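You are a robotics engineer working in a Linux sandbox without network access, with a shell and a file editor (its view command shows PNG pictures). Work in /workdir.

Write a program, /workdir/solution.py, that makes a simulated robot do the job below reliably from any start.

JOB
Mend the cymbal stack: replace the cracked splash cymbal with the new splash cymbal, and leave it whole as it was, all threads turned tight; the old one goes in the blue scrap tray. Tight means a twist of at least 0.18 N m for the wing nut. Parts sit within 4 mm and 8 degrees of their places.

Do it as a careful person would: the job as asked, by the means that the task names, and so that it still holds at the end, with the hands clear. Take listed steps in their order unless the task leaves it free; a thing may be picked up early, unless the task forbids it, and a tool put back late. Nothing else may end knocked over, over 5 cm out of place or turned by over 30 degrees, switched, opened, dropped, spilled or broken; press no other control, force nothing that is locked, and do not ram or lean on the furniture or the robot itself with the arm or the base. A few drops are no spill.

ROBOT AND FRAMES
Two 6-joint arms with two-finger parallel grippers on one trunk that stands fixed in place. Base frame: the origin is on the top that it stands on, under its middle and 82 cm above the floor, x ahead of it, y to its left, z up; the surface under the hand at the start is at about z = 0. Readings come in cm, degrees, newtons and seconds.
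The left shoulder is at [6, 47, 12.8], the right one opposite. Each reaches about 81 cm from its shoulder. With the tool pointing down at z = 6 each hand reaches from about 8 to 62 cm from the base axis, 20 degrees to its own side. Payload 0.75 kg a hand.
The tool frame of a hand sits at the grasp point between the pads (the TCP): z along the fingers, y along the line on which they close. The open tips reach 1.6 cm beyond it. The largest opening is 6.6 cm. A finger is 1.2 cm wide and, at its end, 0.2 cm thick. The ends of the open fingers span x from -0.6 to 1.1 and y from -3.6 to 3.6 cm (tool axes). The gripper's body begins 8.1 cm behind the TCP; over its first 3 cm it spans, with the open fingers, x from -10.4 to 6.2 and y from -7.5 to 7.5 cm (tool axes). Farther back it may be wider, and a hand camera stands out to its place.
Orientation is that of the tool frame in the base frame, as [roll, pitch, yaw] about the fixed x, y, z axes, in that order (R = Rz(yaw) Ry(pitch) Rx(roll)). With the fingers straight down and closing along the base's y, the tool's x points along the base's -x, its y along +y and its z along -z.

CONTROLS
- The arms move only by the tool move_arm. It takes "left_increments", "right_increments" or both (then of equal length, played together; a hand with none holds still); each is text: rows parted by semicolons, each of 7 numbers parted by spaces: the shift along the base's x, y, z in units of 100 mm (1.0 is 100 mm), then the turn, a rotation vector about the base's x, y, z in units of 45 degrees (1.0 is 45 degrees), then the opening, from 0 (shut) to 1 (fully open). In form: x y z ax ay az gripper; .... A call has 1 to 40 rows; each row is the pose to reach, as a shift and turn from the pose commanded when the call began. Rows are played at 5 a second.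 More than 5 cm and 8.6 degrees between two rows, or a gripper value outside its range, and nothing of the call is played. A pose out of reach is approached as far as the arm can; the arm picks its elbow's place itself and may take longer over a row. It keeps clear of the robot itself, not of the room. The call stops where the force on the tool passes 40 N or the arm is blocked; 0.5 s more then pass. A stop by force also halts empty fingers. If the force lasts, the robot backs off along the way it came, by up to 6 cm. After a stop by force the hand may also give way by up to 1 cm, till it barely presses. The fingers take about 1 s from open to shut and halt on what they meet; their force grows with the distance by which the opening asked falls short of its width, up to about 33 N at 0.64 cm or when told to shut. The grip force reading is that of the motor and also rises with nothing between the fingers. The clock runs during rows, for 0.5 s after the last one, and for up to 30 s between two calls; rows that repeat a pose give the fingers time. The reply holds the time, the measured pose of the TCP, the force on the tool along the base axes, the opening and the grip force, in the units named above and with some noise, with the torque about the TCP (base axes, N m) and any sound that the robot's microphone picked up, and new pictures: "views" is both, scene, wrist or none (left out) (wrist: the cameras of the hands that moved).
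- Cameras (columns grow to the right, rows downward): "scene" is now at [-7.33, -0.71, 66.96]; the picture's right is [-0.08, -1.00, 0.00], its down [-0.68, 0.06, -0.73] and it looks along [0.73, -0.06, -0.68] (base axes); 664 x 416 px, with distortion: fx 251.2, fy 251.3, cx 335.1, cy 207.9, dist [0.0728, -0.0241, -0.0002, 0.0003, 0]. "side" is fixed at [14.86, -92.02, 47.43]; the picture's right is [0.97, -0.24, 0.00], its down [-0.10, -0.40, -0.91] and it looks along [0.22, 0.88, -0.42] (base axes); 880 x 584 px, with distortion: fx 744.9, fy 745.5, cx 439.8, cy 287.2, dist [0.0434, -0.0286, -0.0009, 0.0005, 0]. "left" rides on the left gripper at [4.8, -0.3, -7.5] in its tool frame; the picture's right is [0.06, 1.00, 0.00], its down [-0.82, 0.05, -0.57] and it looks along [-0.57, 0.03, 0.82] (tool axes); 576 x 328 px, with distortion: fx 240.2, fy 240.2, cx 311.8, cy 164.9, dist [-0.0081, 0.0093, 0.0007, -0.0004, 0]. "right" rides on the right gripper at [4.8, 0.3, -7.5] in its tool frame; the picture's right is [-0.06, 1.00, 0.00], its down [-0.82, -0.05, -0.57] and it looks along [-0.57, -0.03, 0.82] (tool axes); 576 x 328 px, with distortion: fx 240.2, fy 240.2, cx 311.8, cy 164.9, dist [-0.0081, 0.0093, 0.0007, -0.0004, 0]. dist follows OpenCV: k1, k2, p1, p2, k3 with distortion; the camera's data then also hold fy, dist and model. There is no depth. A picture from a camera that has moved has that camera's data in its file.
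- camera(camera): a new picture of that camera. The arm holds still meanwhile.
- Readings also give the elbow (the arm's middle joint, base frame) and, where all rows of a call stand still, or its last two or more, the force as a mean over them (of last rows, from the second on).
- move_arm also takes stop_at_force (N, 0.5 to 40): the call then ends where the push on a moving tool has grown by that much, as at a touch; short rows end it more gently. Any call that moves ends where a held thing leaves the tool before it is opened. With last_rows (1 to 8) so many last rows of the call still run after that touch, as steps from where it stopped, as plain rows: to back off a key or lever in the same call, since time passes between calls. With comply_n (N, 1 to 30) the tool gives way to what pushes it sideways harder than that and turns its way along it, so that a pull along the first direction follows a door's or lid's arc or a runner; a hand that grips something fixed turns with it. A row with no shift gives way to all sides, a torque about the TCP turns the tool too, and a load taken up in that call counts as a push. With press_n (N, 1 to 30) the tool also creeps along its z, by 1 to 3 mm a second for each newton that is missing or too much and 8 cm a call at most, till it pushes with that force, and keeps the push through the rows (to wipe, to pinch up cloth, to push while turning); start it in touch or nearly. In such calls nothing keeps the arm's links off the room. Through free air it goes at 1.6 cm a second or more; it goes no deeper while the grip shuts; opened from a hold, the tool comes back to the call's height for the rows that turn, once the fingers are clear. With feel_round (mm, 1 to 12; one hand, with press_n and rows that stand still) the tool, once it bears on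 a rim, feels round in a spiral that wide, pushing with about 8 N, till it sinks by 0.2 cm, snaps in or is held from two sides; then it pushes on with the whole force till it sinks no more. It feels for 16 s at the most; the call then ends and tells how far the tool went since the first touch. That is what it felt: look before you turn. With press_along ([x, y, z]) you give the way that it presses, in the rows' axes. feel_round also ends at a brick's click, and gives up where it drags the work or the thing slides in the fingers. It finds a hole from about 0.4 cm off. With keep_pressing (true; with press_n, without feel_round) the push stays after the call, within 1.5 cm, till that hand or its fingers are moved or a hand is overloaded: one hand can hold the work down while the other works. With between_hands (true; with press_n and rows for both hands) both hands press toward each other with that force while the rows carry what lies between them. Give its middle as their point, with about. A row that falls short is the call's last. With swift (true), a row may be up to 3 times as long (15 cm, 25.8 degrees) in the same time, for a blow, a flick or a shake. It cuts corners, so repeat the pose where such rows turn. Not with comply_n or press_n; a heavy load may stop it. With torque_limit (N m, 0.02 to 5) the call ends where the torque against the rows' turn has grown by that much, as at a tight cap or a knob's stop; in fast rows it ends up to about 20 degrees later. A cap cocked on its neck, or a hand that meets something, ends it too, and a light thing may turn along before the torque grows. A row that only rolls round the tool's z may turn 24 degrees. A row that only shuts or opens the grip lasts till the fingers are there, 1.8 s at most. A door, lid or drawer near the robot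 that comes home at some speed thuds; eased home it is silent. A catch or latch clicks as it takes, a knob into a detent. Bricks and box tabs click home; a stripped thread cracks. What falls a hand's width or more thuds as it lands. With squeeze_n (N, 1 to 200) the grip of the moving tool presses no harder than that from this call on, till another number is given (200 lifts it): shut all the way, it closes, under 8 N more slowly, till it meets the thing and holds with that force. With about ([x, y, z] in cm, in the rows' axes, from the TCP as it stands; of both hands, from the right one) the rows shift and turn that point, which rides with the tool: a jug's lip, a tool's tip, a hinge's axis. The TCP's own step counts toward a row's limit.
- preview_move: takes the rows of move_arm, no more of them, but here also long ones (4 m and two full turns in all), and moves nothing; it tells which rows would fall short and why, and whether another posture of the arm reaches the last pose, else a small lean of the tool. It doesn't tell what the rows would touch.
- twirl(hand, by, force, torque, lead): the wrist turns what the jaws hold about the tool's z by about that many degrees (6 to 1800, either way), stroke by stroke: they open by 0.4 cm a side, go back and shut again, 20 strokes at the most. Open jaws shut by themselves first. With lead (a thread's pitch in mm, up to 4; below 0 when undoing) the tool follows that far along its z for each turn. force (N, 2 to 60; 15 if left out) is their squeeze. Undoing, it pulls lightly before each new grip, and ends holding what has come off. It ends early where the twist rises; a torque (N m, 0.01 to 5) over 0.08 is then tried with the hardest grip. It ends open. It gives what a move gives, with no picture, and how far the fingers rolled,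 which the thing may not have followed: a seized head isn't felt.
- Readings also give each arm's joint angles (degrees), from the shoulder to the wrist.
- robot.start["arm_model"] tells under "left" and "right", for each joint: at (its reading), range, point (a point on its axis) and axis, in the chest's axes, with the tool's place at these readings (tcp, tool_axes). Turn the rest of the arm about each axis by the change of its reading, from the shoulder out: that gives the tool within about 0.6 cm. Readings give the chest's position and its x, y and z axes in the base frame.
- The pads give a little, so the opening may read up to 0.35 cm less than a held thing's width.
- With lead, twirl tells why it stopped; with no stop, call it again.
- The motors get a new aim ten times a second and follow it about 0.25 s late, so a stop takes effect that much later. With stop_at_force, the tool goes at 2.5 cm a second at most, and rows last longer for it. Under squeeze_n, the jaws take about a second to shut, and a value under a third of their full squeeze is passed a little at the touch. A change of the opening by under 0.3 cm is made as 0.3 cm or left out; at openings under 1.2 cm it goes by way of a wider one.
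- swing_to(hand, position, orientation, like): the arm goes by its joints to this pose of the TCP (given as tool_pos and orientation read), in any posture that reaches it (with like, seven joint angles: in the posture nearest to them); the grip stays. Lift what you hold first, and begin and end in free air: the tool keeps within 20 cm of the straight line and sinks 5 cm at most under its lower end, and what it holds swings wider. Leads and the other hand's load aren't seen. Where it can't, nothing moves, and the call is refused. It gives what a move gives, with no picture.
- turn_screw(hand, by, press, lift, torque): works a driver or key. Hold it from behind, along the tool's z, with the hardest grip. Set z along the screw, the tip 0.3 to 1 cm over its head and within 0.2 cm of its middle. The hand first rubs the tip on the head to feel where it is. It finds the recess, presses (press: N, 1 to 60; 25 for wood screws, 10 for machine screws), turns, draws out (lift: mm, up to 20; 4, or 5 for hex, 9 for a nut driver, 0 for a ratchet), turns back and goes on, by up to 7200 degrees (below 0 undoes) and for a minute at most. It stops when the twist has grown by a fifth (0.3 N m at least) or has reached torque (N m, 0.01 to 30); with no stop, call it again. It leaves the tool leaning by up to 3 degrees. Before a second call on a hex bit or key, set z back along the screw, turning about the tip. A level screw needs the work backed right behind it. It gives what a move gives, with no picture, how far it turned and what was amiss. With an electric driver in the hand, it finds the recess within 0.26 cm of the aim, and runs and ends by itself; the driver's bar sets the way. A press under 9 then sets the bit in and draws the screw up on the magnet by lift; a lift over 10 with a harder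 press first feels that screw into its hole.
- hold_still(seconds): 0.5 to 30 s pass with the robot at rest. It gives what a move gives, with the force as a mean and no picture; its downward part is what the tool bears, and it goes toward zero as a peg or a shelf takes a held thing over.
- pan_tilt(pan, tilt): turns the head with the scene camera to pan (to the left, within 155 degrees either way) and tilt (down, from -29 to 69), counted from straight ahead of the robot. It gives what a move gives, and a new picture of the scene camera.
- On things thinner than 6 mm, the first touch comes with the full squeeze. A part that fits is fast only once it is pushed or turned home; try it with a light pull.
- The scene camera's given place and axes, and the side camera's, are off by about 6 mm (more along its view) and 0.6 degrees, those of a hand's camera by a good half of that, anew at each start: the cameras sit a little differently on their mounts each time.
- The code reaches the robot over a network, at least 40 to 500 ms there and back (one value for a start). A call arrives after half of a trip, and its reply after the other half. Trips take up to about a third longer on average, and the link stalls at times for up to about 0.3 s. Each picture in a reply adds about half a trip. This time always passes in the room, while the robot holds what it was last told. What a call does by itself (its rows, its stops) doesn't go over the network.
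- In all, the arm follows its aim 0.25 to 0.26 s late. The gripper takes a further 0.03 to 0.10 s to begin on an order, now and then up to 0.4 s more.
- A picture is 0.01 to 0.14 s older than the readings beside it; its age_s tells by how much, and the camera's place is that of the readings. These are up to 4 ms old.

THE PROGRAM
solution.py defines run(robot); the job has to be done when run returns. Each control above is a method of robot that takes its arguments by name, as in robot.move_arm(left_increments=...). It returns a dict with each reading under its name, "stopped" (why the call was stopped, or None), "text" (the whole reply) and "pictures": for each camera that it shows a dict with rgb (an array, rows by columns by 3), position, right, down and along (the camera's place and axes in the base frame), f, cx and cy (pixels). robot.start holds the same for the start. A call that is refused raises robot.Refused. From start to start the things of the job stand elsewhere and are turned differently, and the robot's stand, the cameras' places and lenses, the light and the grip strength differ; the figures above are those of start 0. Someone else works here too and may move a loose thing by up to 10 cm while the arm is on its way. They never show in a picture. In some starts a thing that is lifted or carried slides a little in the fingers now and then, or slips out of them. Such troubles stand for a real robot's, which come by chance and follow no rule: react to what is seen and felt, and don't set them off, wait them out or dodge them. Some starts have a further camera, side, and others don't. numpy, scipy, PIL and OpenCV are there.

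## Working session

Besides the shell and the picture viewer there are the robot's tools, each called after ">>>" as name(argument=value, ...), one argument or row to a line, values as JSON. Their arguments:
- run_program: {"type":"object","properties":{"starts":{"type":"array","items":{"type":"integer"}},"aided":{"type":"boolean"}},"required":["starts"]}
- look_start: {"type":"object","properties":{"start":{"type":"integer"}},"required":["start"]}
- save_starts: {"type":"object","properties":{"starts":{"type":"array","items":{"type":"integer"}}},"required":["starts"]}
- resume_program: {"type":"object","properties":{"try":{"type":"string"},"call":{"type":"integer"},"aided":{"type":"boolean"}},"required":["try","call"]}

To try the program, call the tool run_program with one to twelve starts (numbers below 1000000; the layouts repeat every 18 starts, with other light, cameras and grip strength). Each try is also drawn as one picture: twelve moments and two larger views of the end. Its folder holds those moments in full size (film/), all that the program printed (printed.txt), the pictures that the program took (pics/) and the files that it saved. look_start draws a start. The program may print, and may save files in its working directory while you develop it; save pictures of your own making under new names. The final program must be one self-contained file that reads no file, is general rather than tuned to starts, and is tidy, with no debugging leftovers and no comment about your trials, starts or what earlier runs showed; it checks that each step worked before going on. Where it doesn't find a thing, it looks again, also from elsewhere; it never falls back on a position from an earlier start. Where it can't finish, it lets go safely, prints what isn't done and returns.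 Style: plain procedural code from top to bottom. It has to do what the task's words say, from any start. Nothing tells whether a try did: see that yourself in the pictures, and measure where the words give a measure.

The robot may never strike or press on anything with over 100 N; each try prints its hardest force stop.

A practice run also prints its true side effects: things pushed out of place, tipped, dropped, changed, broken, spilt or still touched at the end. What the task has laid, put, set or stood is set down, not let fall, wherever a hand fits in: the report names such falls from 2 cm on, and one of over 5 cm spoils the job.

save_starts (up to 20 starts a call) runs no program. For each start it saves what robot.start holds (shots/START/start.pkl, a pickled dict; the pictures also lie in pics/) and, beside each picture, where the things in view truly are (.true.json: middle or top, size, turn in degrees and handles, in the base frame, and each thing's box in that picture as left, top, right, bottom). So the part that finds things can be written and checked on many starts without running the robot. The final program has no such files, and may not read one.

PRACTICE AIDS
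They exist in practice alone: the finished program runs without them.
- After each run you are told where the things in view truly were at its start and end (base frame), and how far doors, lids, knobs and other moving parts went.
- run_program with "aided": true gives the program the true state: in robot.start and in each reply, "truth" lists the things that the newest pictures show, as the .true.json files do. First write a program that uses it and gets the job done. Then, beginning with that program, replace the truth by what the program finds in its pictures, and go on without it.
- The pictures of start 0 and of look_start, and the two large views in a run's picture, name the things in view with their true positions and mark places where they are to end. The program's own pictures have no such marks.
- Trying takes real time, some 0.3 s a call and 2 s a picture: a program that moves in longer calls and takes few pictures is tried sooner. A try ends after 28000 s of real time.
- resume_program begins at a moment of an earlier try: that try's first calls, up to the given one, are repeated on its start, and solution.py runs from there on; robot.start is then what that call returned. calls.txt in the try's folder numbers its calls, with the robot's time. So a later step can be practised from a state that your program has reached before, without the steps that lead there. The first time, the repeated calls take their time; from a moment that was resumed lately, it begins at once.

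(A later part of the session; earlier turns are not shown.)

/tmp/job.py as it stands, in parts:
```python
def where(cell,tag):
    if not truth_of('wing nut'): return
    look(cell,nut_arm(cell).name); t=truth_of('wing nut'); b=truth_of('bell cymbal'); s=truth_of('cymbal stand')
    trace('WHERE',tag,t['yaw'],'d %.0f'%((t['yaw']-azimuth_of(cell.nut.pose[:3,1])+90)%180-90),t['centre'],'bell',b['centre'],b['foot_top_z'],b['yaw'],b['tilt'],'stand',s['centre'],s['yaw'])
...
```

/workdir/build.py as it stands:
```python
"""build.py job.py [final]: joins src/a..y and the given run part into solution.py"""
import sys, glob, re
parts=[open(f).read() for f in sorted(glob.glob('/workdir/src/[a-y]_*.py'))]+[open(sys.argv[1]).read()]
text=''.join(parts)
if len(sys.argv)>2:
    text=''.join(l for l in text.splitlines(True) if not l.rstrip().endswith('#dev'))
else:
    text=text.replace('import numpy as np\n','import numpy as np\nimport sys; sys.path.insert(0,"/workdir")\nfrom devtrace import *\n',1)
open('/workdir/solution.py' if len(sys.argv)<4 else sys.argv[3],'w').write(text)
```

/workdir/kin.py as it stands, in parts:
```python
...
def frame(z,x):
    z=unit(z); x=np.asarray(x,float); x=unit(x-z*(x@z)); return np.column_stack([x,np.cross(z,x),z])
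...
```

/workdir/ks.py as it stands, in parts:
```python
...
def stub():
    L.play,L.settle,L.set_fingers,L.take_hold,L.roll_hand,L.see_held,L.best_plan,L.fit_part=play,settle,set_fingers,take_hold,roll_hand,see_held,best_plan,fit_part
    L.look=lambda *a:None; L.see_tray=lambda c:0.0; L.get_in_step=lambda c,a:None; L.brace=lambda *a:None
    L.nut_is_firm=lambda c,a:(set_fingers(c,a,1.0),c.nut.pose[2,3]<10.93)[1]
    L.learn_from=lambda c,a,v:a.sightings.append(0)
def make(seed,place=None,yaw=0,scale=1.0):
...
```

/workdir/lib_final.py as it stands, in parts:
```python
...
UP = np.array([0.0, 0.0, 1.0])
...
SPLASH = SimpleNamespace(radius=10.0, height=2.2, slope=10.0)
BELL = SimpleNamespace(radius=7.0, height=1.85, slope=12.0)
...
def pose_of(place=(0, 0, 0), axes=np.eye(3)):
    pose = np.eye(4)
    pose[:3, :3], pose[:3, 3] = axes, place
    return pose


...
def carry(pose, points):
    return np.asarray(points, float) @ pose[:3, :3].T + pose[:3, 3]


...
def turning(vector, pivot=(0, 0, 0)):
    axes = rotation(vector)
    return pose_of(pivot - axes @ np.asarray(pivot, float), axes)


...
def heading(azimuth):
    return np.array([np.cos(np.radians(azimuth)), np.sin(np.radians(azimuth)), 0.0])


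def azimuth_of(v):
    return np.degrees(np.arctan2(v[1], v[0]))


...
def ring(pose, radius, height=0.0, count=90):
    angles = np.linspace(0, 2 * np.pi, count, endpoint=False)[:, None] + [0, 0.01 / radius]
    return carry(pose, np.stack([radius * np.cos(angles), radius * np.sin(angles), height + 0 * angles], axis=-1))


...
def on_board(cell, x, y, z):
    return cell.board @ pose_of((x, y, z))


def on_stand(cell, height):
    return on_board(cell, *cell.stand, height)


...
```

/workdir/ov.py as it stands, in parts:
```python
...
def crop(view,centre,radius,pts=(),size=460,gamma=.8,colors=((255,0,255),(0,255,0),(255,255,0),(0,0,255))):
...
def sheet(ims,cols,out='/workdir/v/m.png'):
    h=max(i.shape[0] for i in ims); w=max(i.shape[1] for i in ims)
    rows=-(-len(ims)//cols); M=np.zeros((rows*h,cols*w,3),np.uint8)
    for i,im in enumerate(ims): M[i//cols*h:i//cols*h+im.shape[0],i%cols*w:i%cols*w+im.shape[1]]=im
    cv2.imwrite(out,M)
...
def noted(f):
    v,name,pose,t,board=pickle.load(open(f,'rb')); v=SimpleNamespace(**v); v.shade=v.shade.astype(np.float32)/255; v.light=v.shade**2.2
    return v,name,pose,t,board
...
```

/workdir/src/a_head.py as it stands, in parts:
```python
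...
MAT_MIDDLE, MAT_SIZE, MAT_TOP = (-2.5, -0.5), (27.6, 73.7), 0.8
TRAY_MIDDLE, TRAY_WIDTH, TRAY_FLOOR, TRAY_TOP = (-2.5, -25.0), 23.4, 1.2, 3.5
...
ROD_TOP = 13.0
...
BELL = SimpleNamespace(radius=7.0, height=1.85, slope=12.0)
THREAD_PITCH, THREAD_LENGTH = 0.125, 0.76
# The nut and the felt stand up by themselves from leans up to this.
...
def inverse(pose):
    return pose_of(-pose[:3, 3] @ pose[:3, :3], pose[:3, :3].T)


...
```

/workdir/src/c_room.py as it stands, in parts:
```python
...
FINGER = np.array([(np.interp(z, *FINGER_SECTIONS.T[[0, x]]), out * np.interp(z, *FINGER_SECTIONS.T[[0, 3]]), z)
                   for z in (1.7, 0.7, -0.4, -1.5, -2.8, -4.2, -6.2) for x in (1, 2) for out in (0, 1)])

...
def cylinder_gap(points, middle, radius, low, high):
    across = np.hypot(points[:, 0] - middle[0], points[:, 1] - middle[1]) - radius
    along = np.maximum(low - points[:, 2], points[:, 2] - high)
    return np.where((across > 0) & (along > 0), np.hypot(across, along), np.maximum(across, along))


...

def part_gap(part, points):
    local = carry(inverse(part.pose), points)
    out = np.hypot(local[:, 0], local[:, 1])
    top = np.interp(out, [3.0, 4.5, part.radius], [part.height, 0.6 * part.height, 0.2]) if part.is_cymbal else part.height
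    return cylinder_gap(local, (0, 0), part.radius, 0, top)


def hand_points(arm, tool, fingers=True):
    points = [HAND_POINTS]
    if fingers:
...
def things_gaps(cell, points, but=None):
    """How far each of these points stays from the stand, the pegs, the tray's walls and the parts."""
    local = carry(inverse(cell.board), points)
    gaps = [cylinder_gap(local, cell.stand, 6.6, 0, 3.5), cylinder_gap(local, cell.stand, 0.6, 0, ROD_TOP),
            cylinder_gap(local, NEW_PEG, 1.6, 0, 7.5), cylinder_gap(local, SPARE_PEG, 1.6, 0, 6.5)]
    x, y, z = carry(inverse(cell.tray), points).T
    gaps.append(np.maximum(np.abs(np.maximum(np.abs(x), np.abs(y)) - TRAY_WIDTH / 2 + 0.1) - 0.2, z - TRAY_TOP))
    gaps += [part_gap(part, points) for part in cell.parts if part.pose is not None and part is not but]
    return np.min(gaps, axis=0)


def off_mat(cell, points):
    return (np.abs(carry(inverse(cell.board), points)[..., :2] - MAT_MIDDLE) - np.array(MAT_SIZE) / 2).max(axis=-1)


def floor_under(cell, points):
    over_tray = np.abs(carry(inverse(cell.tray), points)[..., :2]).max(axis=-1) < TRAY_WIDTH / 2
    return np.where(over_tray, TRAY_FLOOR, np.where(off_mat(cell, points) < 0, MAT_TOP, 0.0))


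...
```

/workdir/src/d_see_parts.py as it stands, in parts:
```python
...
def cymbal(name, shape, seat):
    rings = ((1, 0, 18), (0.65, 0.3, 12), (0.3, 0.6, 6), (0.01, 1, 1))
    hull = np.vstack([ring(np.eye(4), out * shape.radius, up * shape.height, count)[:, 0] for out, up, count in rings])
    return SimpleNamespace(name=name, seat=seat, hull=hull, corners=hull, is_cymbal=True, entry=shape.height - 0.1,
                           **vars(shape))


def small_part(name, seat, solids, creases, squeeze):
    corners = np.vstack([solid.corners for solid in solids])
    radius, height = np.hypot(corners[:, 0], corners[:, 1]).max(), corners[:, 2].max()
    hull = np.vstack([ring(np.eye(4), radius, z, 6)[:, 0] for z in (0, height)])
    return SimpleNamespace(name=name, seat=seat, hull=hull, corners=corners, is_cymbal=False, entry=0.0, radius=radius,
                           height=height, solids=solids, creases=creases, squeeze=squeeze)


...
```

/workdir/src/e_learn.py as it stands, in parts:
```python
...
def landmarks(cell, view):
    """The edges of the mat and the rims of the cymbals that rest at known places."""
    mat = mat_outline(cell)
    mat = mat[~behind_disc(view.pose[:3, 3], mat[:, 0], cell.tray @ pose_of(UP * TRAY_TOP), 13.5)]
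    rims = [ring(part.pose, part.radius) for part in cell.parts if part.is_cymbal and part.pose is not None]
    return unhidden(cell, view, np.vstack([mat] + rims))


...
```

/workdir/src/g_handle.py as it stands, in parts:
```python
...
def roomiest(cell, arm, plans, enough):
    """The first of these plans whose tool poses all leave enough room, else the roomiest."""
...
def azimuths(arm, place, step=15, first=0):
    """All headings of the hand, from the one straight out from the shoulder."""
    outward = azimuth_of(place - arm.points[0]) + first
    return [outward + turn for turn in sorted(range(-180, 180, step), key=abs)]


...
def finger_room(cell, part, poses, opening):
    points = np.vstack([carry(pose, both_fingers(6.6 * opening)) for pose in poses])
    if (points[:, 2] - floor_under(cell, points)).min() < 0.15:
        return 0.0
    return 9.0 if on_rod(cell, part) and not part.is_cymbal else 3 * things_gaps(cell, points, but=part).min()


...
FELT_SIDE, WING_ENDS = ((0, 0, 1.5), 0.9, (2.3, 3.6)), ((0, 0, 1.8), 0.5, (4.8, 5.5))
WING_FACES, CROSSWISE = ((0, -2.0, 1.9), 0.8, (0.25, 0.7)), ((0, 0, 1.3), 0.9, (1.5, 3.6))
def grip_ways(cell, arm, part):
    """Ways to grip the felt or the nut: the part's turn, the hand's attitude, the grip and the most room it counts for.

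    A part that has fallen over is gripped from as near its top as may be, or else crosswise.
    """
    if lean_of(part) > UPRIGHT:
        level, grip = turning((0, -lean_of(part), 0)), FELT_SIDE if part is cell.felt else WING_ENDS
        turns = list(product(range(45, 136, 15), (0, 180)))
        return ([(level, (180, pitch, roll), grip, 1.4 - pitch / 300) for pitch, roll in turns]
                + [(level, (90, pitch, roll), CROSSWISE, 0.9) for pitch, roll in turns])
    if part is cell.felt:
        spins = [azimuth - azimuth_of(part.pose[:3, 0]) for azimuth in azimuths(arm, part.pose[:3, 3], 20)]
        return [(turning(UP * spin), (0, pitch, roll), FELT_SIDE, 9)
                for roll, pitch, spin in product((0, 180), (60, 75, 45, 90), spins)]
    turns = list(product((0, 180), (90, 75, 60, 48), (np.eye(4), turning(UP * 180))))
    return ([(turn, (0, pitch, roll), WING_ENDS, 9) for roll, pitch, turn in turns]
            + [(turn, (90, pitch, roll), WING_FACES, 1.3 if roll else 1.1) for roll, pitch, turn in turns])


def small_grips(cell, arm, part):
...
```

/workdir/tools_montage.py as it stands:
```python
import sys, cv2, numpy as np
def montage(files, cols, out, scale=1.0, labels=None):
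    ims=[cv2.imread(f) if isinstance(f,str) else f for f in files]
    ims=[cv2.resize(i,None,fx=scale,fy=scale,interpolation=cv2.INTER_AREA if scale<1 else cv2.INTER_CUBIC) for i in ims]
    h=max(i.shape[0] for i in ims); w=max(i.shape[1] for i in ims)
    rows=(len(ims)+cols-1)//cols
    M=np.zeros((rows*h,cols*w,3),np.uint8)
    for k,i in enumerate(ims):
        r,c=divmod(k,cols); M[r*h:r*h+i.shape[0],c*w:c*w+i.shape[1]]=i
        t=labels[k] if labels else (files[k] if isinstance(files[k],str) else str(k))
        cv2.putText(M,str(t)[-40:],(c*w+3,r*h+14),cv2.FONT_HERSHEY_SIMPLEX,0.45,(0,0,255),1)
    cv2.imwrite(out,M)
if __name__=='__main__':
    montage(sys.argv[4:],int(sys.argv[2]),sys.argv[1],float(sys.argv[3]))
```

View /workdir/v/m.png

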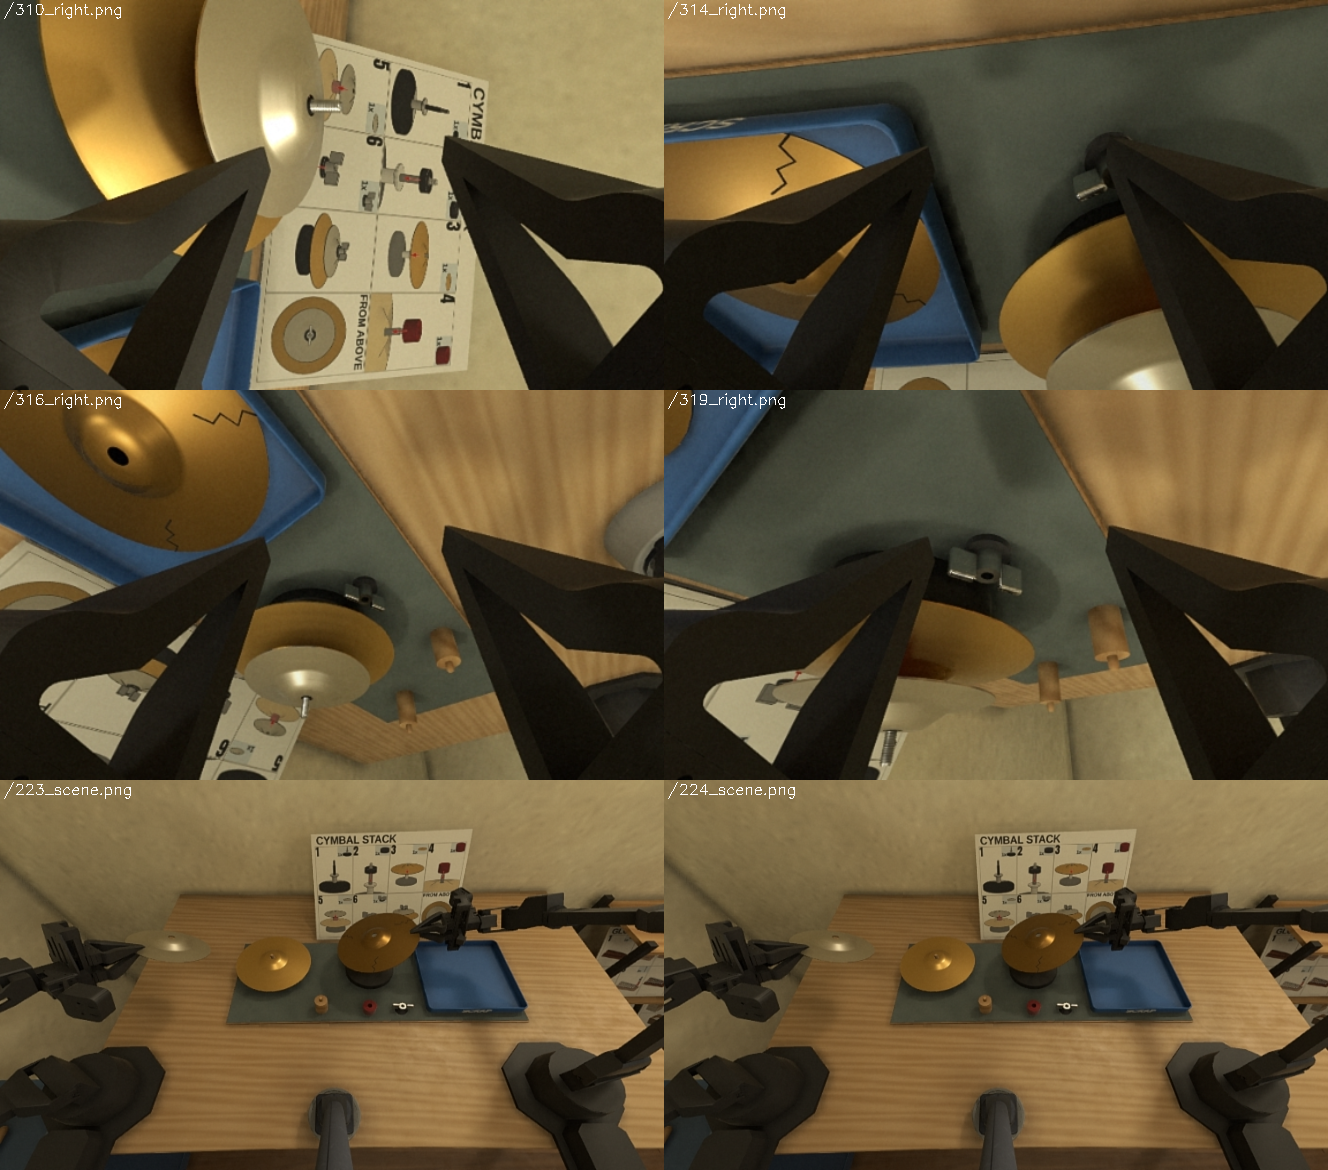

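```bash
cd /workdir && cat /tmp/l.py; cat ks.py; cp /tmp/l.py /workdir/l.py; cp -r src old/src_1105
```

```text
# lying parts in the kinematic sim
import sys; sys.path.insert(0,'/workdir')
import ks, numpy as np, io, contextlib, collections, traceback
from multiprocessing import Pool
L=ks.L; UPR=len(sys.argv)>2
def one(seed):
    ks.stub(); ks.SLIDE=0; cell,place=ks.make(seed,scale=.4); r=np.random.default_rng(seed)
    part=cell.nut if seed%4 else cell.felt
    cell.cracked.pose=cell.tray@L.pose_of(L.UP*L.TRAY_FLOOR); cell.new.pose=L.on_stand(cell,cell.new.seat)
    if part is cell.felt:
        cell.nut.pose=L.on_board(cell,-13,-7,.8); a=cell.arms['right']; a.width=.15; a.opening=0
        L.note_held(a,cell.bell,L.inverse(L.pinch_on(cell.bell,80,90))); cell.bell.roll=90
        a.angles=a.command=L.angles_for(a,L.held_at(cell.bell,np.array([30,-32,24.]),30,35))
    part.pose=None
    poses=[p for p in L.resting_poses(cell,part) if (p[2,2]<.5)!=UPR]
    while True:
        xy=L.on_board(cell,*(np.array([-13,1 if part is cell.felt else -7])+L.heading(r.uniform(0,360))[:2]*r.uniform(2,10)),0)[:3,3]; xy[2]=L.floor_under(cell,xy)
        if L.obstacle_gaps(cell,(xy+L.UP)[None])[0]>part.radius+.2 and np.linalg.norm(xy[:2]-cell.board[:2,3])>10.5 and xy[2]<1: break
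    part.pose=L.shifted(poses[r.integers(len(poses))],xy); story=[f'{part.name} at {(xy-cell.board[:3,3])[:2].round()} lean {L.lean_of(part):.0f}']
    def find_part(cell,p):
        last=p.last_pose; story.append('lies(%.0f)'%L.angle_between(last[:3,2],L.UP))
        ps=[q for q in L.resting_poses(cell,p) if -.9<q[2,2]<.5]; q=max(ps,key=lambda q:abs(q[:3,2]@last[:3,2]) if p is cell.felt else q[:3,2]@last[:3,2])
        ps=[x for x in L.resting_poses(cell,p) if x[2,2]<-.9]; q=max(ps,key=lambda q:abs(q[:3,1]@last[:3,1])) if last[2,2]<-.9 else q; xy=L.carry(last,L.UP*1.3); xy[2]=L.floor_under(cell,xy); p.pose=L.shifted(q,xy)
    L.find_part=find_part
    nh=L.note_held
    def note_held(a,p,h): nh(a,p,h); p is part and story.append('grip%.0f'%L.lean_in_hand(p))
    L.note_held=note_held
    out=io.StringIO(); end='done'
    with contextlib.redirect_stdout(out):
        try: L.mend(cell)
        except L.Unfinished as e: end=str(e)
        except Exception: end=traceback.format_exc()[-200:]
    L.note_held=nh
    return seed,place,end,' '.join(story[:9]),{k[9:50]:v for k,v in collections.Counter(out.getvalue().splitlines()).items() if 'does not stand' not in k}
R=Pool(2).map(one,range(int(sys.argv[1])),1)
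for r in R:
    if r[2]!='done' or r[4]: print(*r)
print(collections.Counter((r[2]=='done',r[3].count('grip')) for r in R))
# offline kinematic simulation of the planners (no physics, no pictures)
import sys,glob,pickle,subprocess,traceback,io,contextlib,collections,time,numpy as np
from types import SimpleNamespace
subprocess.run('python build.py src/z_run.py final /workdir/lib_final.py',shell=True)
import lib_final as L
np.set_printoptions(precision=2,suppress=True,linewidth=200)
BASE=sorted(glob.glob('runs/058_start*/c_6[0-9]_*.pkl')+glob.glob('runs/058_start*/c_5[0-9]_*.pkl'))
LAYOUTS=[(28.3,0),(38.3,-10),(38.3,10),(38.3,-5),(33.3,-5),(33.3,5)]
class Refused(Exception): pass
LOG=[]; RNG=None; SLIDE=0
def caller(k=2):
    f=sys._getframe(k); return f.f_code.co_name
def play(cell,arm,path,opening=None):
    arm.angles=arm.command=np.array(path[-1]); arm.in_step=True
    if opening is not None:
        arm.opening=opening
        if not arm.held: arm.width=6.6*opening
def settle(cell,arm,pose,*a):
    q=L.angles_for(arm,pose)
    if q is not None: play(cell,arm,[q])
    return True
def set_fingers(cell,arm,opening,**k):
    arm.opening=opening; arm.width=6.6*opening if opening>0 or caller()!='grip_wings' else 5.1
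def take_hold(cell,arm,part,in_hand,widths):
    part._sag=0; arm.opening=0; arm.width=np.mean(widths); L.note_held(arm,part,in_hand); return True
def roll_hand(cell,arm,angle,*a,**k):
    arm.angles=arm.command=arm.angles+np.eye(6)[5]*L.twist_of(arm,[angle]*6)
def see_held(cell,arm):
    if SLIDE and RNG.uniform()<SLIDE:
        p=arm.held; d=RNG.normal(size=3)*[.5,0,.5,][:3]
        sag=0
        if p.is_cymbal:
            sag=RNG.uniform(0,10)-getattr(p,'_sag',0); p._sag=getattr(p,'_sag',0)+sag; sag*=-np.sign(p.in_hand[1,2]); d*=.6
        if not L.round_rod(cell,p) and np.linalg.norm(L.entry_of(cell,p)-L.UP*L.ROD_TOP)>1.2:
            p.in_hand=L.nudge(np.r_[d,-sag,RNG.normal()*6,0],(0,0,.6))@p.in_hand
        elif p.is_cymbal: p._sag-=sag*-np.sign(p.in_hand[1,2])
    return True
real_best=L.best_plan
def best_plan(cell,arm,plans,enough=2.5):
    who=caller().replace('<genexpr>',''); who+=':'+(arm.held.name.split()[0] if arm.held else getattr(sys._getframe(1).f_locals.get('part'),'name','-').split()[0]); t=time.process_time()
    try: p=real_best(cell,arm,plans,enough)
    except L.Missed: LOG.append((who,0,time.process_time()-t)); raise
    LOG.append((who,p.room,time.process_time()-t)); return p
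def fit_part(cell,view,part,guesses,*a,**k): return SimpleNamespace(good=True,share=1,pose=guesses[0].copy())
def stub():
    L.play,L.settle,L.set_fingers,L.take_hold,L.roll_hand,L.see_held,L.best_plan,L.fit_part=play,settle,set_fingers,take_hold,roll_hand,see_held,best_plan,fit_part
    L.look=lambda *a:None; L.see_tray=lambda c:0.0; L.get_in_step=lambda c,a:None; L.brace=lambda *a:None
    L.nut_is_firm=lambda c,a:(set_fingers(c,a,1.0),c.nut.pose[2,3]<10.93)[1]
    L.learn_from=lambda c,a,v:a.sightings.append(0)
def make(seed,place=None,yaw=0,scale=1.0):
    global RNG; RNG=rng=np.random.default_rng(seed)
    d=pickle.load(open(BASE[seed%len(BASE)],'rb'))[1]; cell=SimpleNamespace(**d); cell.robot=SimpleNamespace(Refused=Refused); cell.setbacks=0
    L.set_up_parts(cell)
    place=LAYOUTS[seed%6] if place is None else place
    L.lay_out(cell,L.pose_of((*(np.array(place)+rng.normal(size=2)*.5),0),L.rotation(L.UP*(yaw+rng.normal()*.6))))
    for a in cell.arms.values():
        a.errors=rng.normal(size=17)*L.ERROR_SIZE*scale; a.held=None; a.opening=1.0; a.width=6.6; play(cell,a,[L.angles_for(a,L.rest_pose(a))])
    return cell,place
def job(args):
    global SLIDE
    seed,mode=args; stub(); LOG.clear(); SLIDE=.25 if 's' in mode else 0
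    r=np.random.default_rng(seed+999)
    cell,place=make(seed) if 'w' not in mode else make(seed,(r.uniform(27,40),r.uniform(-11,11)),r.uniform(-5,5))
    out=io.StringIO(); end='done'
    with contextlib.redirect_stdout(out):
        try:
            for a in cell.arms.values(): a.sightings=[]; L.learn_arm(cell,a); L.stand_by(cell,a); LOG.append(('learn',len(a.sightings),0))
            L.mend(cell)
        except (L.Unfinished,L.Missed) as e: end=str(e)
        except Exception: end=traceback.format_exc()
    return seed,place,end,list(LOG),out.getvalue()
if __name__=='__main__':
    from multiprocessing import Pool
    n=int(sys.argv[1]); mode=sys.argv[2] if len(sys.argv)>2 else ''
    res=Pool(2).map(job,[(s,mode) for s in range(n)],1)
    by=collections.defaultdict(list)
    for seed,place,end,log,out in res:
        if end!='done' or out: print(seed,np.array(place),end,dict(collections.Counter(out.splitlines())),[w for w,r,t in log if r==0][:1])
        for w,r,t in log[:40]: by[w].append((r,t))
    for w,v in by.items(): v=np.array(v); print('%-24s n %3d room'%(w,len(v)),np.percentile(v[:,0],[0,2,10,50]),'cpu max %.1f'%v[:,1].max())
```

```bash
cd /workdir && python - <<'E'
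import re
def sub(f,a,b,n=1):
    s=open(f).read(); assert s.count(a)==n,(f,a,s.count(a)); open(f,'w').write(s.replace(a,b))
sub('src/c_room.py','for z in (1.7, 0.7, -0.4, -1.5, -2.8, -4.2, -6.2) for x','for z in np.arange(1.7, -6.4, -0.8) for x')
sub('src/c_room.py','''    top = np.interp(out, [3.0, 4.5, part.radius], [part.height, 0.6 * part.height, 0.2]) if part.is_cymbal else part.height
    return cylinder_gap(local, (0, 0), part.radius, 0, top)''','''    if not part.is_cymbal:
        return cylinder_gap(local, (0, 0), part.radius, 0, part.height)
    radii = [3.0, 4.5, part.radius]
    low, high = np.interp(out, radii, [0.5, 0.5, 0]), np.interp(out, radii, [part.height, 0.6 * part.height, 0.2])
    return cylinder_gap(local, (0, 0), part.radius, low, high)''')
sub('src/g_handle.py','''                for roll, pitch, spin in product((0, 180), (60, 75, 45, 90), spins)]
    turns = list(product((0, 180), (90, 75, 60, 48), (np.eye(4), turning(UP * 180))))
    return ([(turn, (0, pitch, roll), WING_ENDS, 9) for roll, pitch, turn in turns]
            + [(turn, (90, pitch, roll), WING_FACES, 1.3 if roll else 1.1) for roll, pitch, turn in turns])''','''                for roll, pitch, spin in product((0, 180), (60, 75, 45, 90, 36), spins)]
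    turns = list(product((0, 180), (90, 75, 60, 48, 36), (np.eye(4), turning(UP * 180))))
    return ([(turn, (0, pitch, roll), WING_ENDS, 9) for roll, pitch, turn in turns]
            + [(turn, (90, pitch, roll), WING_FACES, 1.3 if roll else 1.1) for roll, pitch, turn in turns]
            + [(turn @ turning(UP * skew, grip[0]), (azimuth, pitch, roll), grip, 1.0 - abs(skew) / 200)
               for azimuth, grip, skews in ((0, WING_ENDS, (12, -12)), (90, WING_FACES, (15, -15, 30, -30, 45, -45)))
               for skew in skews for roll, pitch, turn in turns])''')
E
cat > /tmp/u.py <<'E'
import sys; sys.path.insert(0,'/workdir')
import ks, numpy as np, collections
from multiprocessing import Pool
L=ks.L
def one(seed):
    ks.stub(); cell,place=ks.make(seed,scale=.4); r=np.random.default_rng(seed)
    part=cell.nut if seed%4 else cell.felt
    cell.cracked.pose=cell.tray@L.pose_of(L.UP*L.TRAY_FLOOR); cell.new.pose=L.on_stand(cell,cell.new.seat)
    if part is cell.felt: cell.nut.pose=L.on_board(cell,-13,-7,.8); cell.bell.pose=None
    while True:
        xy=np.array([-13,1 if part is cell.felt else -7])+L.heading(r.uniform(0,360))[:2]*r.uniform(2,10)
        pose=L.on_board(cell,*xy,.8)@L.turning(L.UP*r.uniform(0,180)); part.pose=None
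        if np.linalg.norm(xy)<11 and L.things_gaps(cell,L.carry(pose,part.corners)).min()>.1: break
    part.pose=pose; out=[]
    for a in (cell.arms.values() if part is cell.nut else [cell.arms['left']]):
        p=L.roomiest(cell,a,L.small_grips(cell,a,part),2.5); out.append((round(p.room,2) if p.poses else 0, round(np.degrees(np.arcsin(-p.poses[1][2,2]))) if p.poses else 0, p.widths[0] if p.poses else 0))
    th=(L.azimuth_of(pose[:3,1])-L.azimuth_of(xy)+90)%180-90
    return part.name[-4:],place,'r %.1f az %.0f th %.0f'%(np.linalg.norm(xy),L.azimuth_of(xy)%360,th),[tuple(float(v) for v in o) for o in out]
R=Pool(2).map(one,range(int(sys.argv[1])),1)
for r in R:
    if max(r[3])[0]<.8: print(*r)
print(np.percentile([max(r[3])[0] for r in R],[0,5,10,25,50]))
E
time python /tmp/u.py 80 2>&1 | tail -40 | cut -c1-200
```

```text
felt (33.3, -5) r 9.5 az 194 th 30 [(0.0, 0.0, 0.0)]
 nut (33.3, 5) r 9.1 az 231 th 81 [(0.0, 0.0, 0.0), (0.0, 0.0, 0.0)]
 nut (33.3, 5) r 9.0 az 247 th 85 [(0.0, 0.0, 0.0), (0.0, 0.0, 0.0)]
felt (33.3, -5) r 8.6 az 218 th 61 [(0.0, 0.0, 0.0)]
 nut (38.3, -10) r 8.8 az 238 th 54 [(0.0, 0.0, 0.0), (0.78, 60.0, 0.25)]
felt (33.3, -5) r 9.8 az 220 th 8 [(0.0, 0.0, 0.0)]
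felt (28.3, 0) r 10.1 az 193 th -78 [(0.0, 0.0, 0.0)]
 nut (38.3, -10) r 8.3 az 215 th 66 [(0.0, 0.0, 0.0), (0.0, 0.0, 0.0)]
felt (33.3, -5) r 10.0 az 198 th 32 [(0.0, 0.0, 0.0)]
 nut (33.3, 5) r 8.3 az 231 th -81 [(0.78, 36.0, 0.25), (0.78, 36.0, 0.25)]
felt (38.3, 10) r 9.1 az 194 th -5 [(0.0, 0.0, 0.0)]
felt (33.3, -5) r 10.5 az 198 th 68 [(0.0, 0.0, 0.0)]
felt (28.3, 0) r 9.4 az 140 th 6 [(0.0, 0.0, 0.0)]
[0.   0.   0.   0.93 1.13]
real	1m6.135s
user	2m9.310s
sys	0m0.178s
```

```bash
cd /workdir && sed -i 's/(cell.arms.values() if part is cell.nut else \[cell.arms\[.left.\]\])/cell.arms.values()/; s/part=cell.nut if seed%4 else cell.felt/part=cell.nut if seed%int(sys.argv[2]) else cell.felt/' /tmp/u.py && time python /tmp/u.py 40 1 2>&1 | tail -40 | cut -c1-200
```

```text
felt (38.3, 10) r 8.7 az 147 th 74 [(0.0, 0.0, 0.0), (0.0, 0.0, 0.0)]
felt (33.3, -5) r 9.5 az 194 th 30 [(0.0, 0.0, 0.0), (0.0, 0.0, 0.0)]
felt (33.3, 5) r 10.6 az 198 th -19 [(0.0, 0.0, 0.0), (0.0, 0.0, 0.0)]
felt (28.3, 0) r 10.4 az 199 th 2 [(0.62, 60.0, 2.3), (0.0, 0.0, 0.0)]
felt (38.3, -10) r 8.9 az 208 th 85 [(0.0, 0.0, 0.0), (0.0, 0.0, 0.0)]
felt (38.3, -5) r 10.3 az 192 th 6 [(0.0, 0.0, 0.0), (0.0, 0.0, 0.0)]
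felt (38.3, -10) r 9.1 az 218 th 18 [(0.0, 0.0, 0.0), (0.0, 0.0, 0.0)]
felt (38.3, -5) r 9.4 az 194 th -62 [(0.0, 0.0, 0.0), (0.0, 0.0, 0.0)]
felt (33.3, -5) r 8.6 az 218 th 61 [(0.0, 0.0, 0.0), (0.0, 0.0, 0.0)]
felt (38.3, -5) r 8.5 az 146 th -61 [(0.0, 0.0, 0.0), (0.0, 0.0, 0.0)]
felt (33.3, -5) r 9.8 az 217 th 61 [(0.0, 0.0, 0.0), (0.79, 60.0, 2.3)]
felt (33.3, 5) r 9.5 az 143 th -79 [(0.0, 0.0, 0.0), (0.0, 0.0, 0.0)]
felt (33.3, -5) r 9.8 az 220 th 8 [(0.0, 0.0, 0.0), (0.71, 60.0, 2.3)]
felt (33.3, 5) r 9.6 az 199 th -54 [(0.6, 60.0, 2.3), (0.76, 60.0, 2.3)]
felt (28.3, 0) r 9.0 az 193 th -17 [(0.0, 0.0, 0.0), (0.0, 0.0, 0.0)]
felt (28.3, 0) r 10.1 az 193 th -78 [(0.0, 0.0, 0.0), (0.0, 0.0, 0.0)]
[0.   0.   0.   0.   1.13]
real	0m28.421s
user	0m54.620s
sys	0m0.089s
```

```bash
cd /workdir && cat > /tmp/u2.py <<'E'
import sys; sys.path.insert(0,'/workdir')
import ks, numpy as np, collections
from itertools import product
from multiprocessing import Pool
L=ks.L
def ways(kind):
    def g(cell,arm,part):
        step=10 if 'fine' in kind else 20
        spins=[az-L.azimuth_of(part.pose[:3,0]) for az in L.azimuths(arm,part.pose[:3,3],step)]
        grip=((0,0,1.5),1.3,(2.3,3.6)) if 'back' in kind else ((0,0,1.5),.9,(2.3,3.6))
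        if 'narrow' in kind: grip=(grip[0],grip[1],(2.3,3.3))
        rolls=(0,20,-20) if 'roll' in kind else (0,)
        return [(L.turning(L.UP*s),(0,p,r),grip,9) for r,p,s in product(rolls,(75,60,52,45,36),spins)]
    return g
KINDS=['','fine','fine back','fine roll','fine back roll','fine back roll narrow']
def one(seed):
    ks.stub(); cell,place=ks.make(seed,scale=.4); r=np.random.default_rng(seed)
    part=cell.felt
    cell.cracked.pose=cell.tray@L.pose_of(L.UP*L.TRAY_FLOOR); cell.new.pose=L.on_stand(cell,cell.new.seat)
    cell.nut.pose=L.on_board(cell,-13,-7,.8); cell.bell.pose=None
    while True:
        xy=np.array([-13,1])+L.heading(r.uniform(0,360))[:2]*r.uniform(4,10)
        pose=L.on_board(cell,*xy,.8); part.pose=None
        if np.linalg.norm(xy)<11 and L.things_gaps(cell,L.carry(pose,part.corners)).min()>.5: break
    part.pose=pose; out=[]
    for k in KINDS:
        L.grip_ways=ways(k); a=cell.arms['left']
        p=L.roomiest(cell,a,L.small_grips(cell,a,part),1.2); out.append(round(float(p.room),1) if p.poses else 0)
    return place,'r %.1f az %.0f'%(np.linalg.norm(xy),L.azimuth_of(xy)%360),out
R=Pool(2).map(one,range(int(sys.argv[1])),1)
for r in R:
    if r[2][0]<.8: print(*r)
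print((np.array([r[2] for r in R])>0).mean(0))
E
time python /tmp/u2.py 40 2>&1 | tail -40 | cut -c1-200
```

```text
(33.3, -5) r 9.0 az 208 [0, 0, 0, 1.4, 1.4, 1.4]
(33.3, 5) r 10.0 az 192 [0, 0, 1.2, 1.2, 1.5, 1.3]
(28.3, 0) r 8.9 az 131 [0, 0, 0, 0, 0.6, 0]
(38.3, -10) r 10.3 az 132 [0.7, 0.7, 0.9, 0.9, 1.1, 1.1]
(38.3, 10) r 9.4 az 203 [0, 0.8, 0.9, 1.1, 1.2, 1.1]
(38.3, -5) r 9.6 az 199 [0, 0, 0, 1.1, 0.9, 1.0]
(38.3, -10) r 9.1 az 220 [0, 0, 0, 0, 0, 0]
(33.3, 5) r 10.7 az 197 [0, 0, 0, 1.0, 1.1, 1.0]
(28.3, 0) r 9.1 az 182 [0, 0, 0.7, 1.0, 1.1, 1.1]
(38.3, -5) r 9.7 az 214 [0, 0, 0, 1.5, 1.4, 1.1]
(33.3, -5) r 9.9 az 219 [0, 0, 0, 0.7, 1.3, 1.3]
(28.3, 0) r 10.1 az 193 [0, 0, 0, 0.6, 0, 0.7]
(33.3, -5) r 9.9 az 221 [0, 0, 0, 0, 0.9, 1.0]
(38.3, -10) r 9.5 az 189 [0, 1.1, 1.4, 1.2, 1.3, 1.3]
(38.3, 10) r 10.2 az 194 [0, 0, 0, 0.9, 1.1, 1.0]
(33.3, -5) r 8.9 az 226 [0, 0, 0, 0, 0, 0]
(28.3, 0) r 9.5 az 200 [0, 0, 0, 0, 0.7, 0.6]
(38.3, -10) r 10.0 az 215 [0, 0, 0, 0, 0, 0]
[0.57 0.62 0.68 0.85 0.9  0.9 ]
real	2m31.667s
user	4m50.975s
sys	0m0.194s
```

```bash
cd /workdir && ./mk >/dev/null; ls runs/069_start144/n_* | tr '\n' ' '; cat > /tmp/a.py <<'E'
import sys; sys.path.insert(0,'/workdir')
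from ov import *
ims=[]
fs=sorted(glob.glob('runs/069_start144/n_*'))
def prof(v,pose,pts):
    d=heading(azimuth_of(pose[:3,3]-v.pose[:3,3])+90)
    return np.array([carry(pose,s*r*d@pose[:3,:3]+UP*z) for r,z in pts for s in (1,-1)])
for f in fs:
    v,name,pose,t,board=noted(f)
    if name in('bell cymbal','new splash') and 'again' in f and v.shade.shape[1]==576:
        sh=BELL if 'bell' in name else SPLASH
        rr=np.arange(0.5,sh.radius+.01,.5)
        P=prof(v,pose,[(r,np.interp(r,[3,4.5,sh.radius],[sh.height,(sh.radius-4.5)*np.tan(np.radians(sh.slope))+.3,.15])) for r in rr])
        ims.append(crop(v,pose[:3,3],sh.radius*1.1,[P,ring(board,6.6,3.5),ring(board,6.6,.8)],620))
sheet(ims[:4],2)
E
python /tmp/a.py
```

```text
runs/069_start144/n_0063_1_again.pkl runs/069_start144/n_0143_2_held.pkl runs/069_start144/n_0145_3_held.pkl runs/069_start144/n_0150_4_again.pkl runs/069_start144/n_0154_5_again.pkl runs/069_start144/n_0165_6_again.pkl runs/069_start144/n_0170_7_held.pkl runs/069_start144/n_0172_8_held.pkl runs/069_start144/n_0177_9_again.pkl runs/069_start144/n_0179_10_again.pkl runs/069_start144/n_0185_11_held.pkl runs/069_start144/n_0188_12_held.pkl runs/069_start144/n_0199_13_again.pkl runs/069_start144/n_0204_14_held.pkl runs/069_start144/n_0212_15_again.pkl runs/069_start144/n_0220_16_held.pkl runs/069_start144/n_0226_17_held.pkl runs/069_start144/n_0231_18_again.pkl runs/069_start144/n_0235_19_again.pkl runs/069_start144/n_0241_20_held.pkl runs/069_start144/n_0244_21_held.pkl runs/069_start144/n_0248_22_held.pkl runs/069_start144/n_0252_23_again.pkl runs/069_start144/n_0259_24_held.pkl runs/069_start144/n_0263_25_held.pkl runs/069_start144/n_0268_26_again.pkl runs/069_start144/n_0272_27_again.pkl runs/069_start144/n_0274_28_again.pkl runs/069_start144/n_0276_29_again.pkl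 
```

View /workdir/v/m.png

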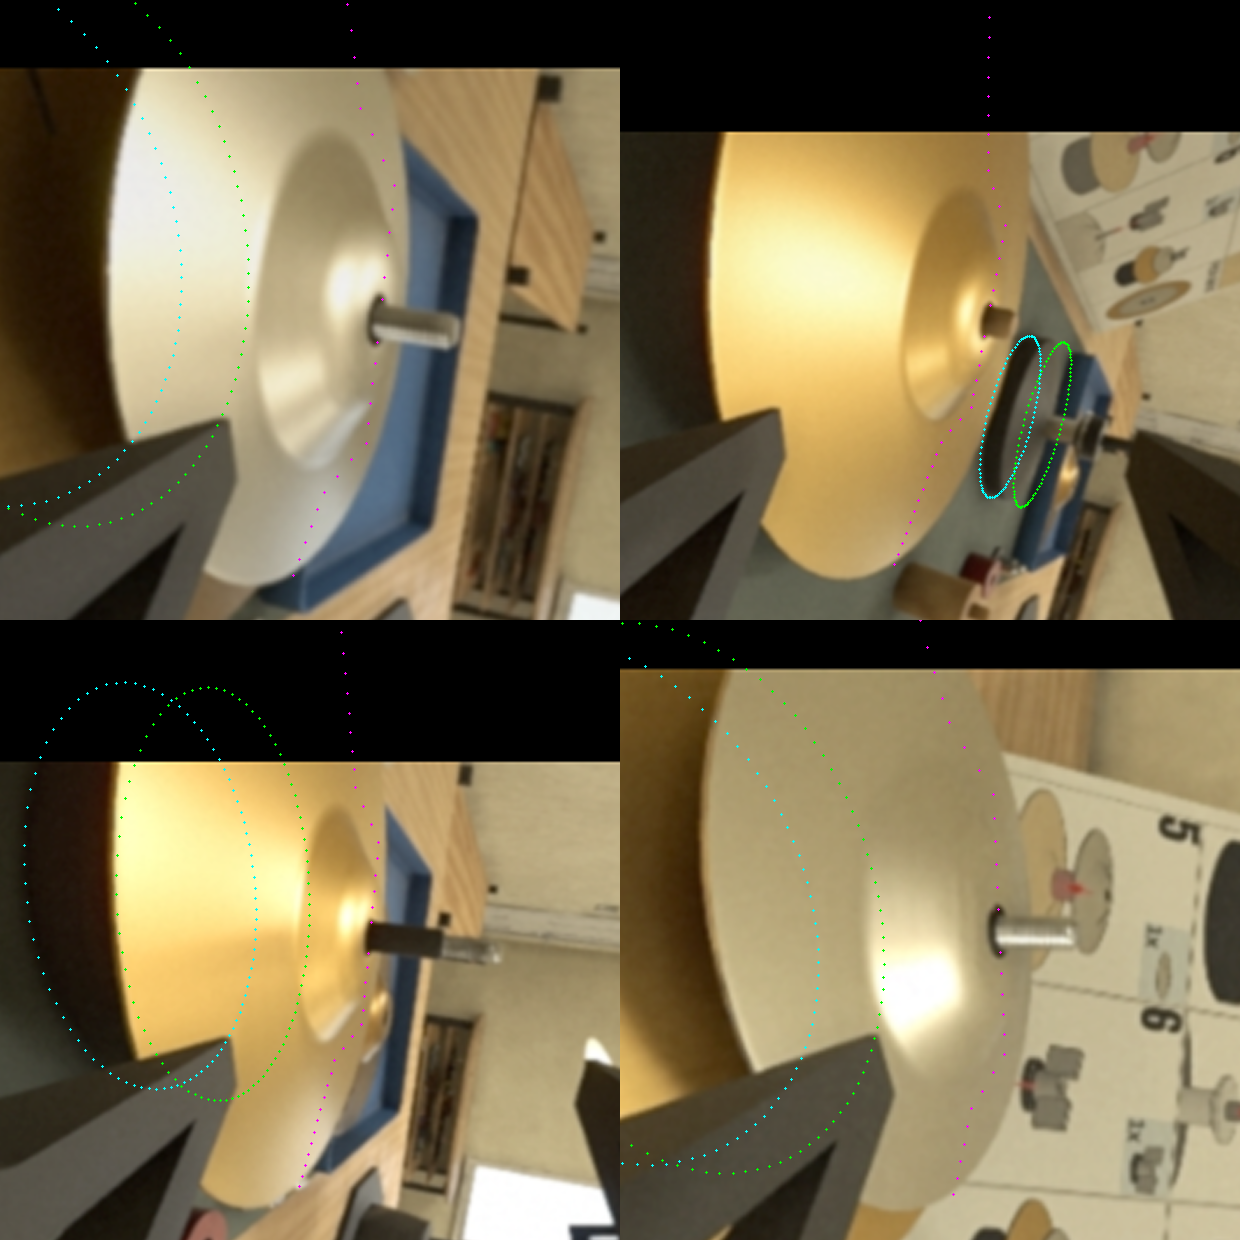

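```bash
cd /workdir && cat > ed.py <<'E'
def sub(f,a,b,n=1):
    s=open('/workdir/src/'+f).read(); assert s.count(a)==n,(f,a[:60],s.count(a)); open('/workdir/src/'+f,'w').write(s.replace(a,b))
E
python - <<'E'
from ed import sub
sub('c_room.py','''def part_gap(part, points):
    local = carry(inverse(part.pose), points)
    out = np.hypot(local[:, 0], local[:, 1])
    if not part.is_cymbal:
        return cylinder_gap(local, (0, 0), part.radius, 0, part.height)
    radii = [3.0, 4.5, part.radius]
    low, high = np.interp(out, radii, [0.5, 0.5, 0]), np.interp(out, radii, [part.height, 0.6 * part.height, 0.2])
    return cylinder_gap(local, (0, 0), part.radius, low, high)
''','''def faces_of(part, local):
    """The heights of the part's lower and upper faces at these points of its own frame."""
    if not part.is_cymbal:
        return 0.0, part.height
    out = np.hypot(local[..., 0], local[..., 1])
    cone = np.clip(part.radius - out, 0, part.radius - DOME_RADIUS) * np.tan(np.radians(part.slope))
    return cone, np.maximum(cone + 0.2, np.interp(out, [2.5, DOME_RADIUS + 1], [part.height, 0]))


def part_gap(part, points):
    local = carry(inverse(part.pose), points)
    return cylinder_gap(local, (0, 0), part.radius, *faces_of(part, local))
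''')
sub('a_head.py','''THREAD_PITCH,''','''DOME_RADIUS, BASE_RADIUS, BASE_TOP = 4.0, 6.6, 3.5
THREAD_PITCH,''')
sub('c_room.py','''    gaps = [cylinder_gap(local, cell.stand, 6.6, 0, 3.5), cylinder_gap(local, cell.stand, 0.6, 0, ROD_TOP),
''','''    gaps = [cylinder_gap(local, cell.stand, BASE_RADIUS, 0, BASE_TOP), cylinder_gap(local, cell.stand, 0.6, 0, ROD_TOP),
''')
sub('c_room.py','''    gaps += [part_gap(part, points) for part in cell.parts if part.pose is not None and part is not but]
''','''    gaps += [part_gap(part, points) for part in cell.parts if part.pose is not None and part is not but]
''')
sub('c_room.py','''def floor_under(cell, points):
    over_tray = np.abs(carry(inverse(cell.tray), points)[..., :2]).max(axis=-1) < TRAY_WIDTH / 2
    return np.where(over_tray, TRAY_FLOOR, np.where(off_mat(cell, points) < 0, MAT_TOP, 0.0))
''','''def resting_cymbals(cell):
    return [part for part in cell.parts if part.is_cymbal and part.pose is not None]


def floor_under(cell, points, but=None):
    """The height of what lies under these points: the table, the mat, the tray or a cymbal."""
    over_tray = np.abs(carry(inverse(cell.tray), points)[..., :2]).max(axis=-1) < TRAY_WIDTH / 2
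    floor = np.where(over_tray, TRAY_FLOOR, np.where(off_mat(cell, points) < 0, MAT_TOP, 0.0))
    for part in resting_cymbals(cell):
        local = carry(inverse(part.pose), points)
        above = local[..., 2] - faces_of(part, local)[1]
        over = (np.hypot(local[..., 0], local[..., 1]) < part.radius) & (above > -0.3) & (part is not but)
        floor = np.where(over, np.maximum(floor, points[..., 2] - above), floor)
    return floor
''')
sub('e_learn.py','''for part in cell.parts if part.is_cymbal and part.pose is not None]''','''for part in resting_cymbals(cell)]''')
sub('d_see_parts.py','''for z in (0, height)])''','''for z in np.linspace(0, height, 4)])''')
sub('g_handle.py','''floor_under(cell, points)).min() < 0.15''','''floor_under(cell, points, but=part)).min() < 0.15''')
E
sed -n '/^# A grip names/,/^def loose/p' src/g_handle.py | head -5
```

```text
# A grip names the point between the pads, how far the hand stays back from it, and the widths to expect.
FELT_SIDE, WING_ENDS = ((0, 0, 1.5), 0.9, (2.3, 3.6)), ((0, 0, 1.8), 0.5, (4.8, 5.5))
WING_FACES, CROSSWISE = ((0, -2.0, 1.9), 0.8, (0.25, 0.7)), ((0, 0, 1.3), 0.9, (1.5, 3.6))
```

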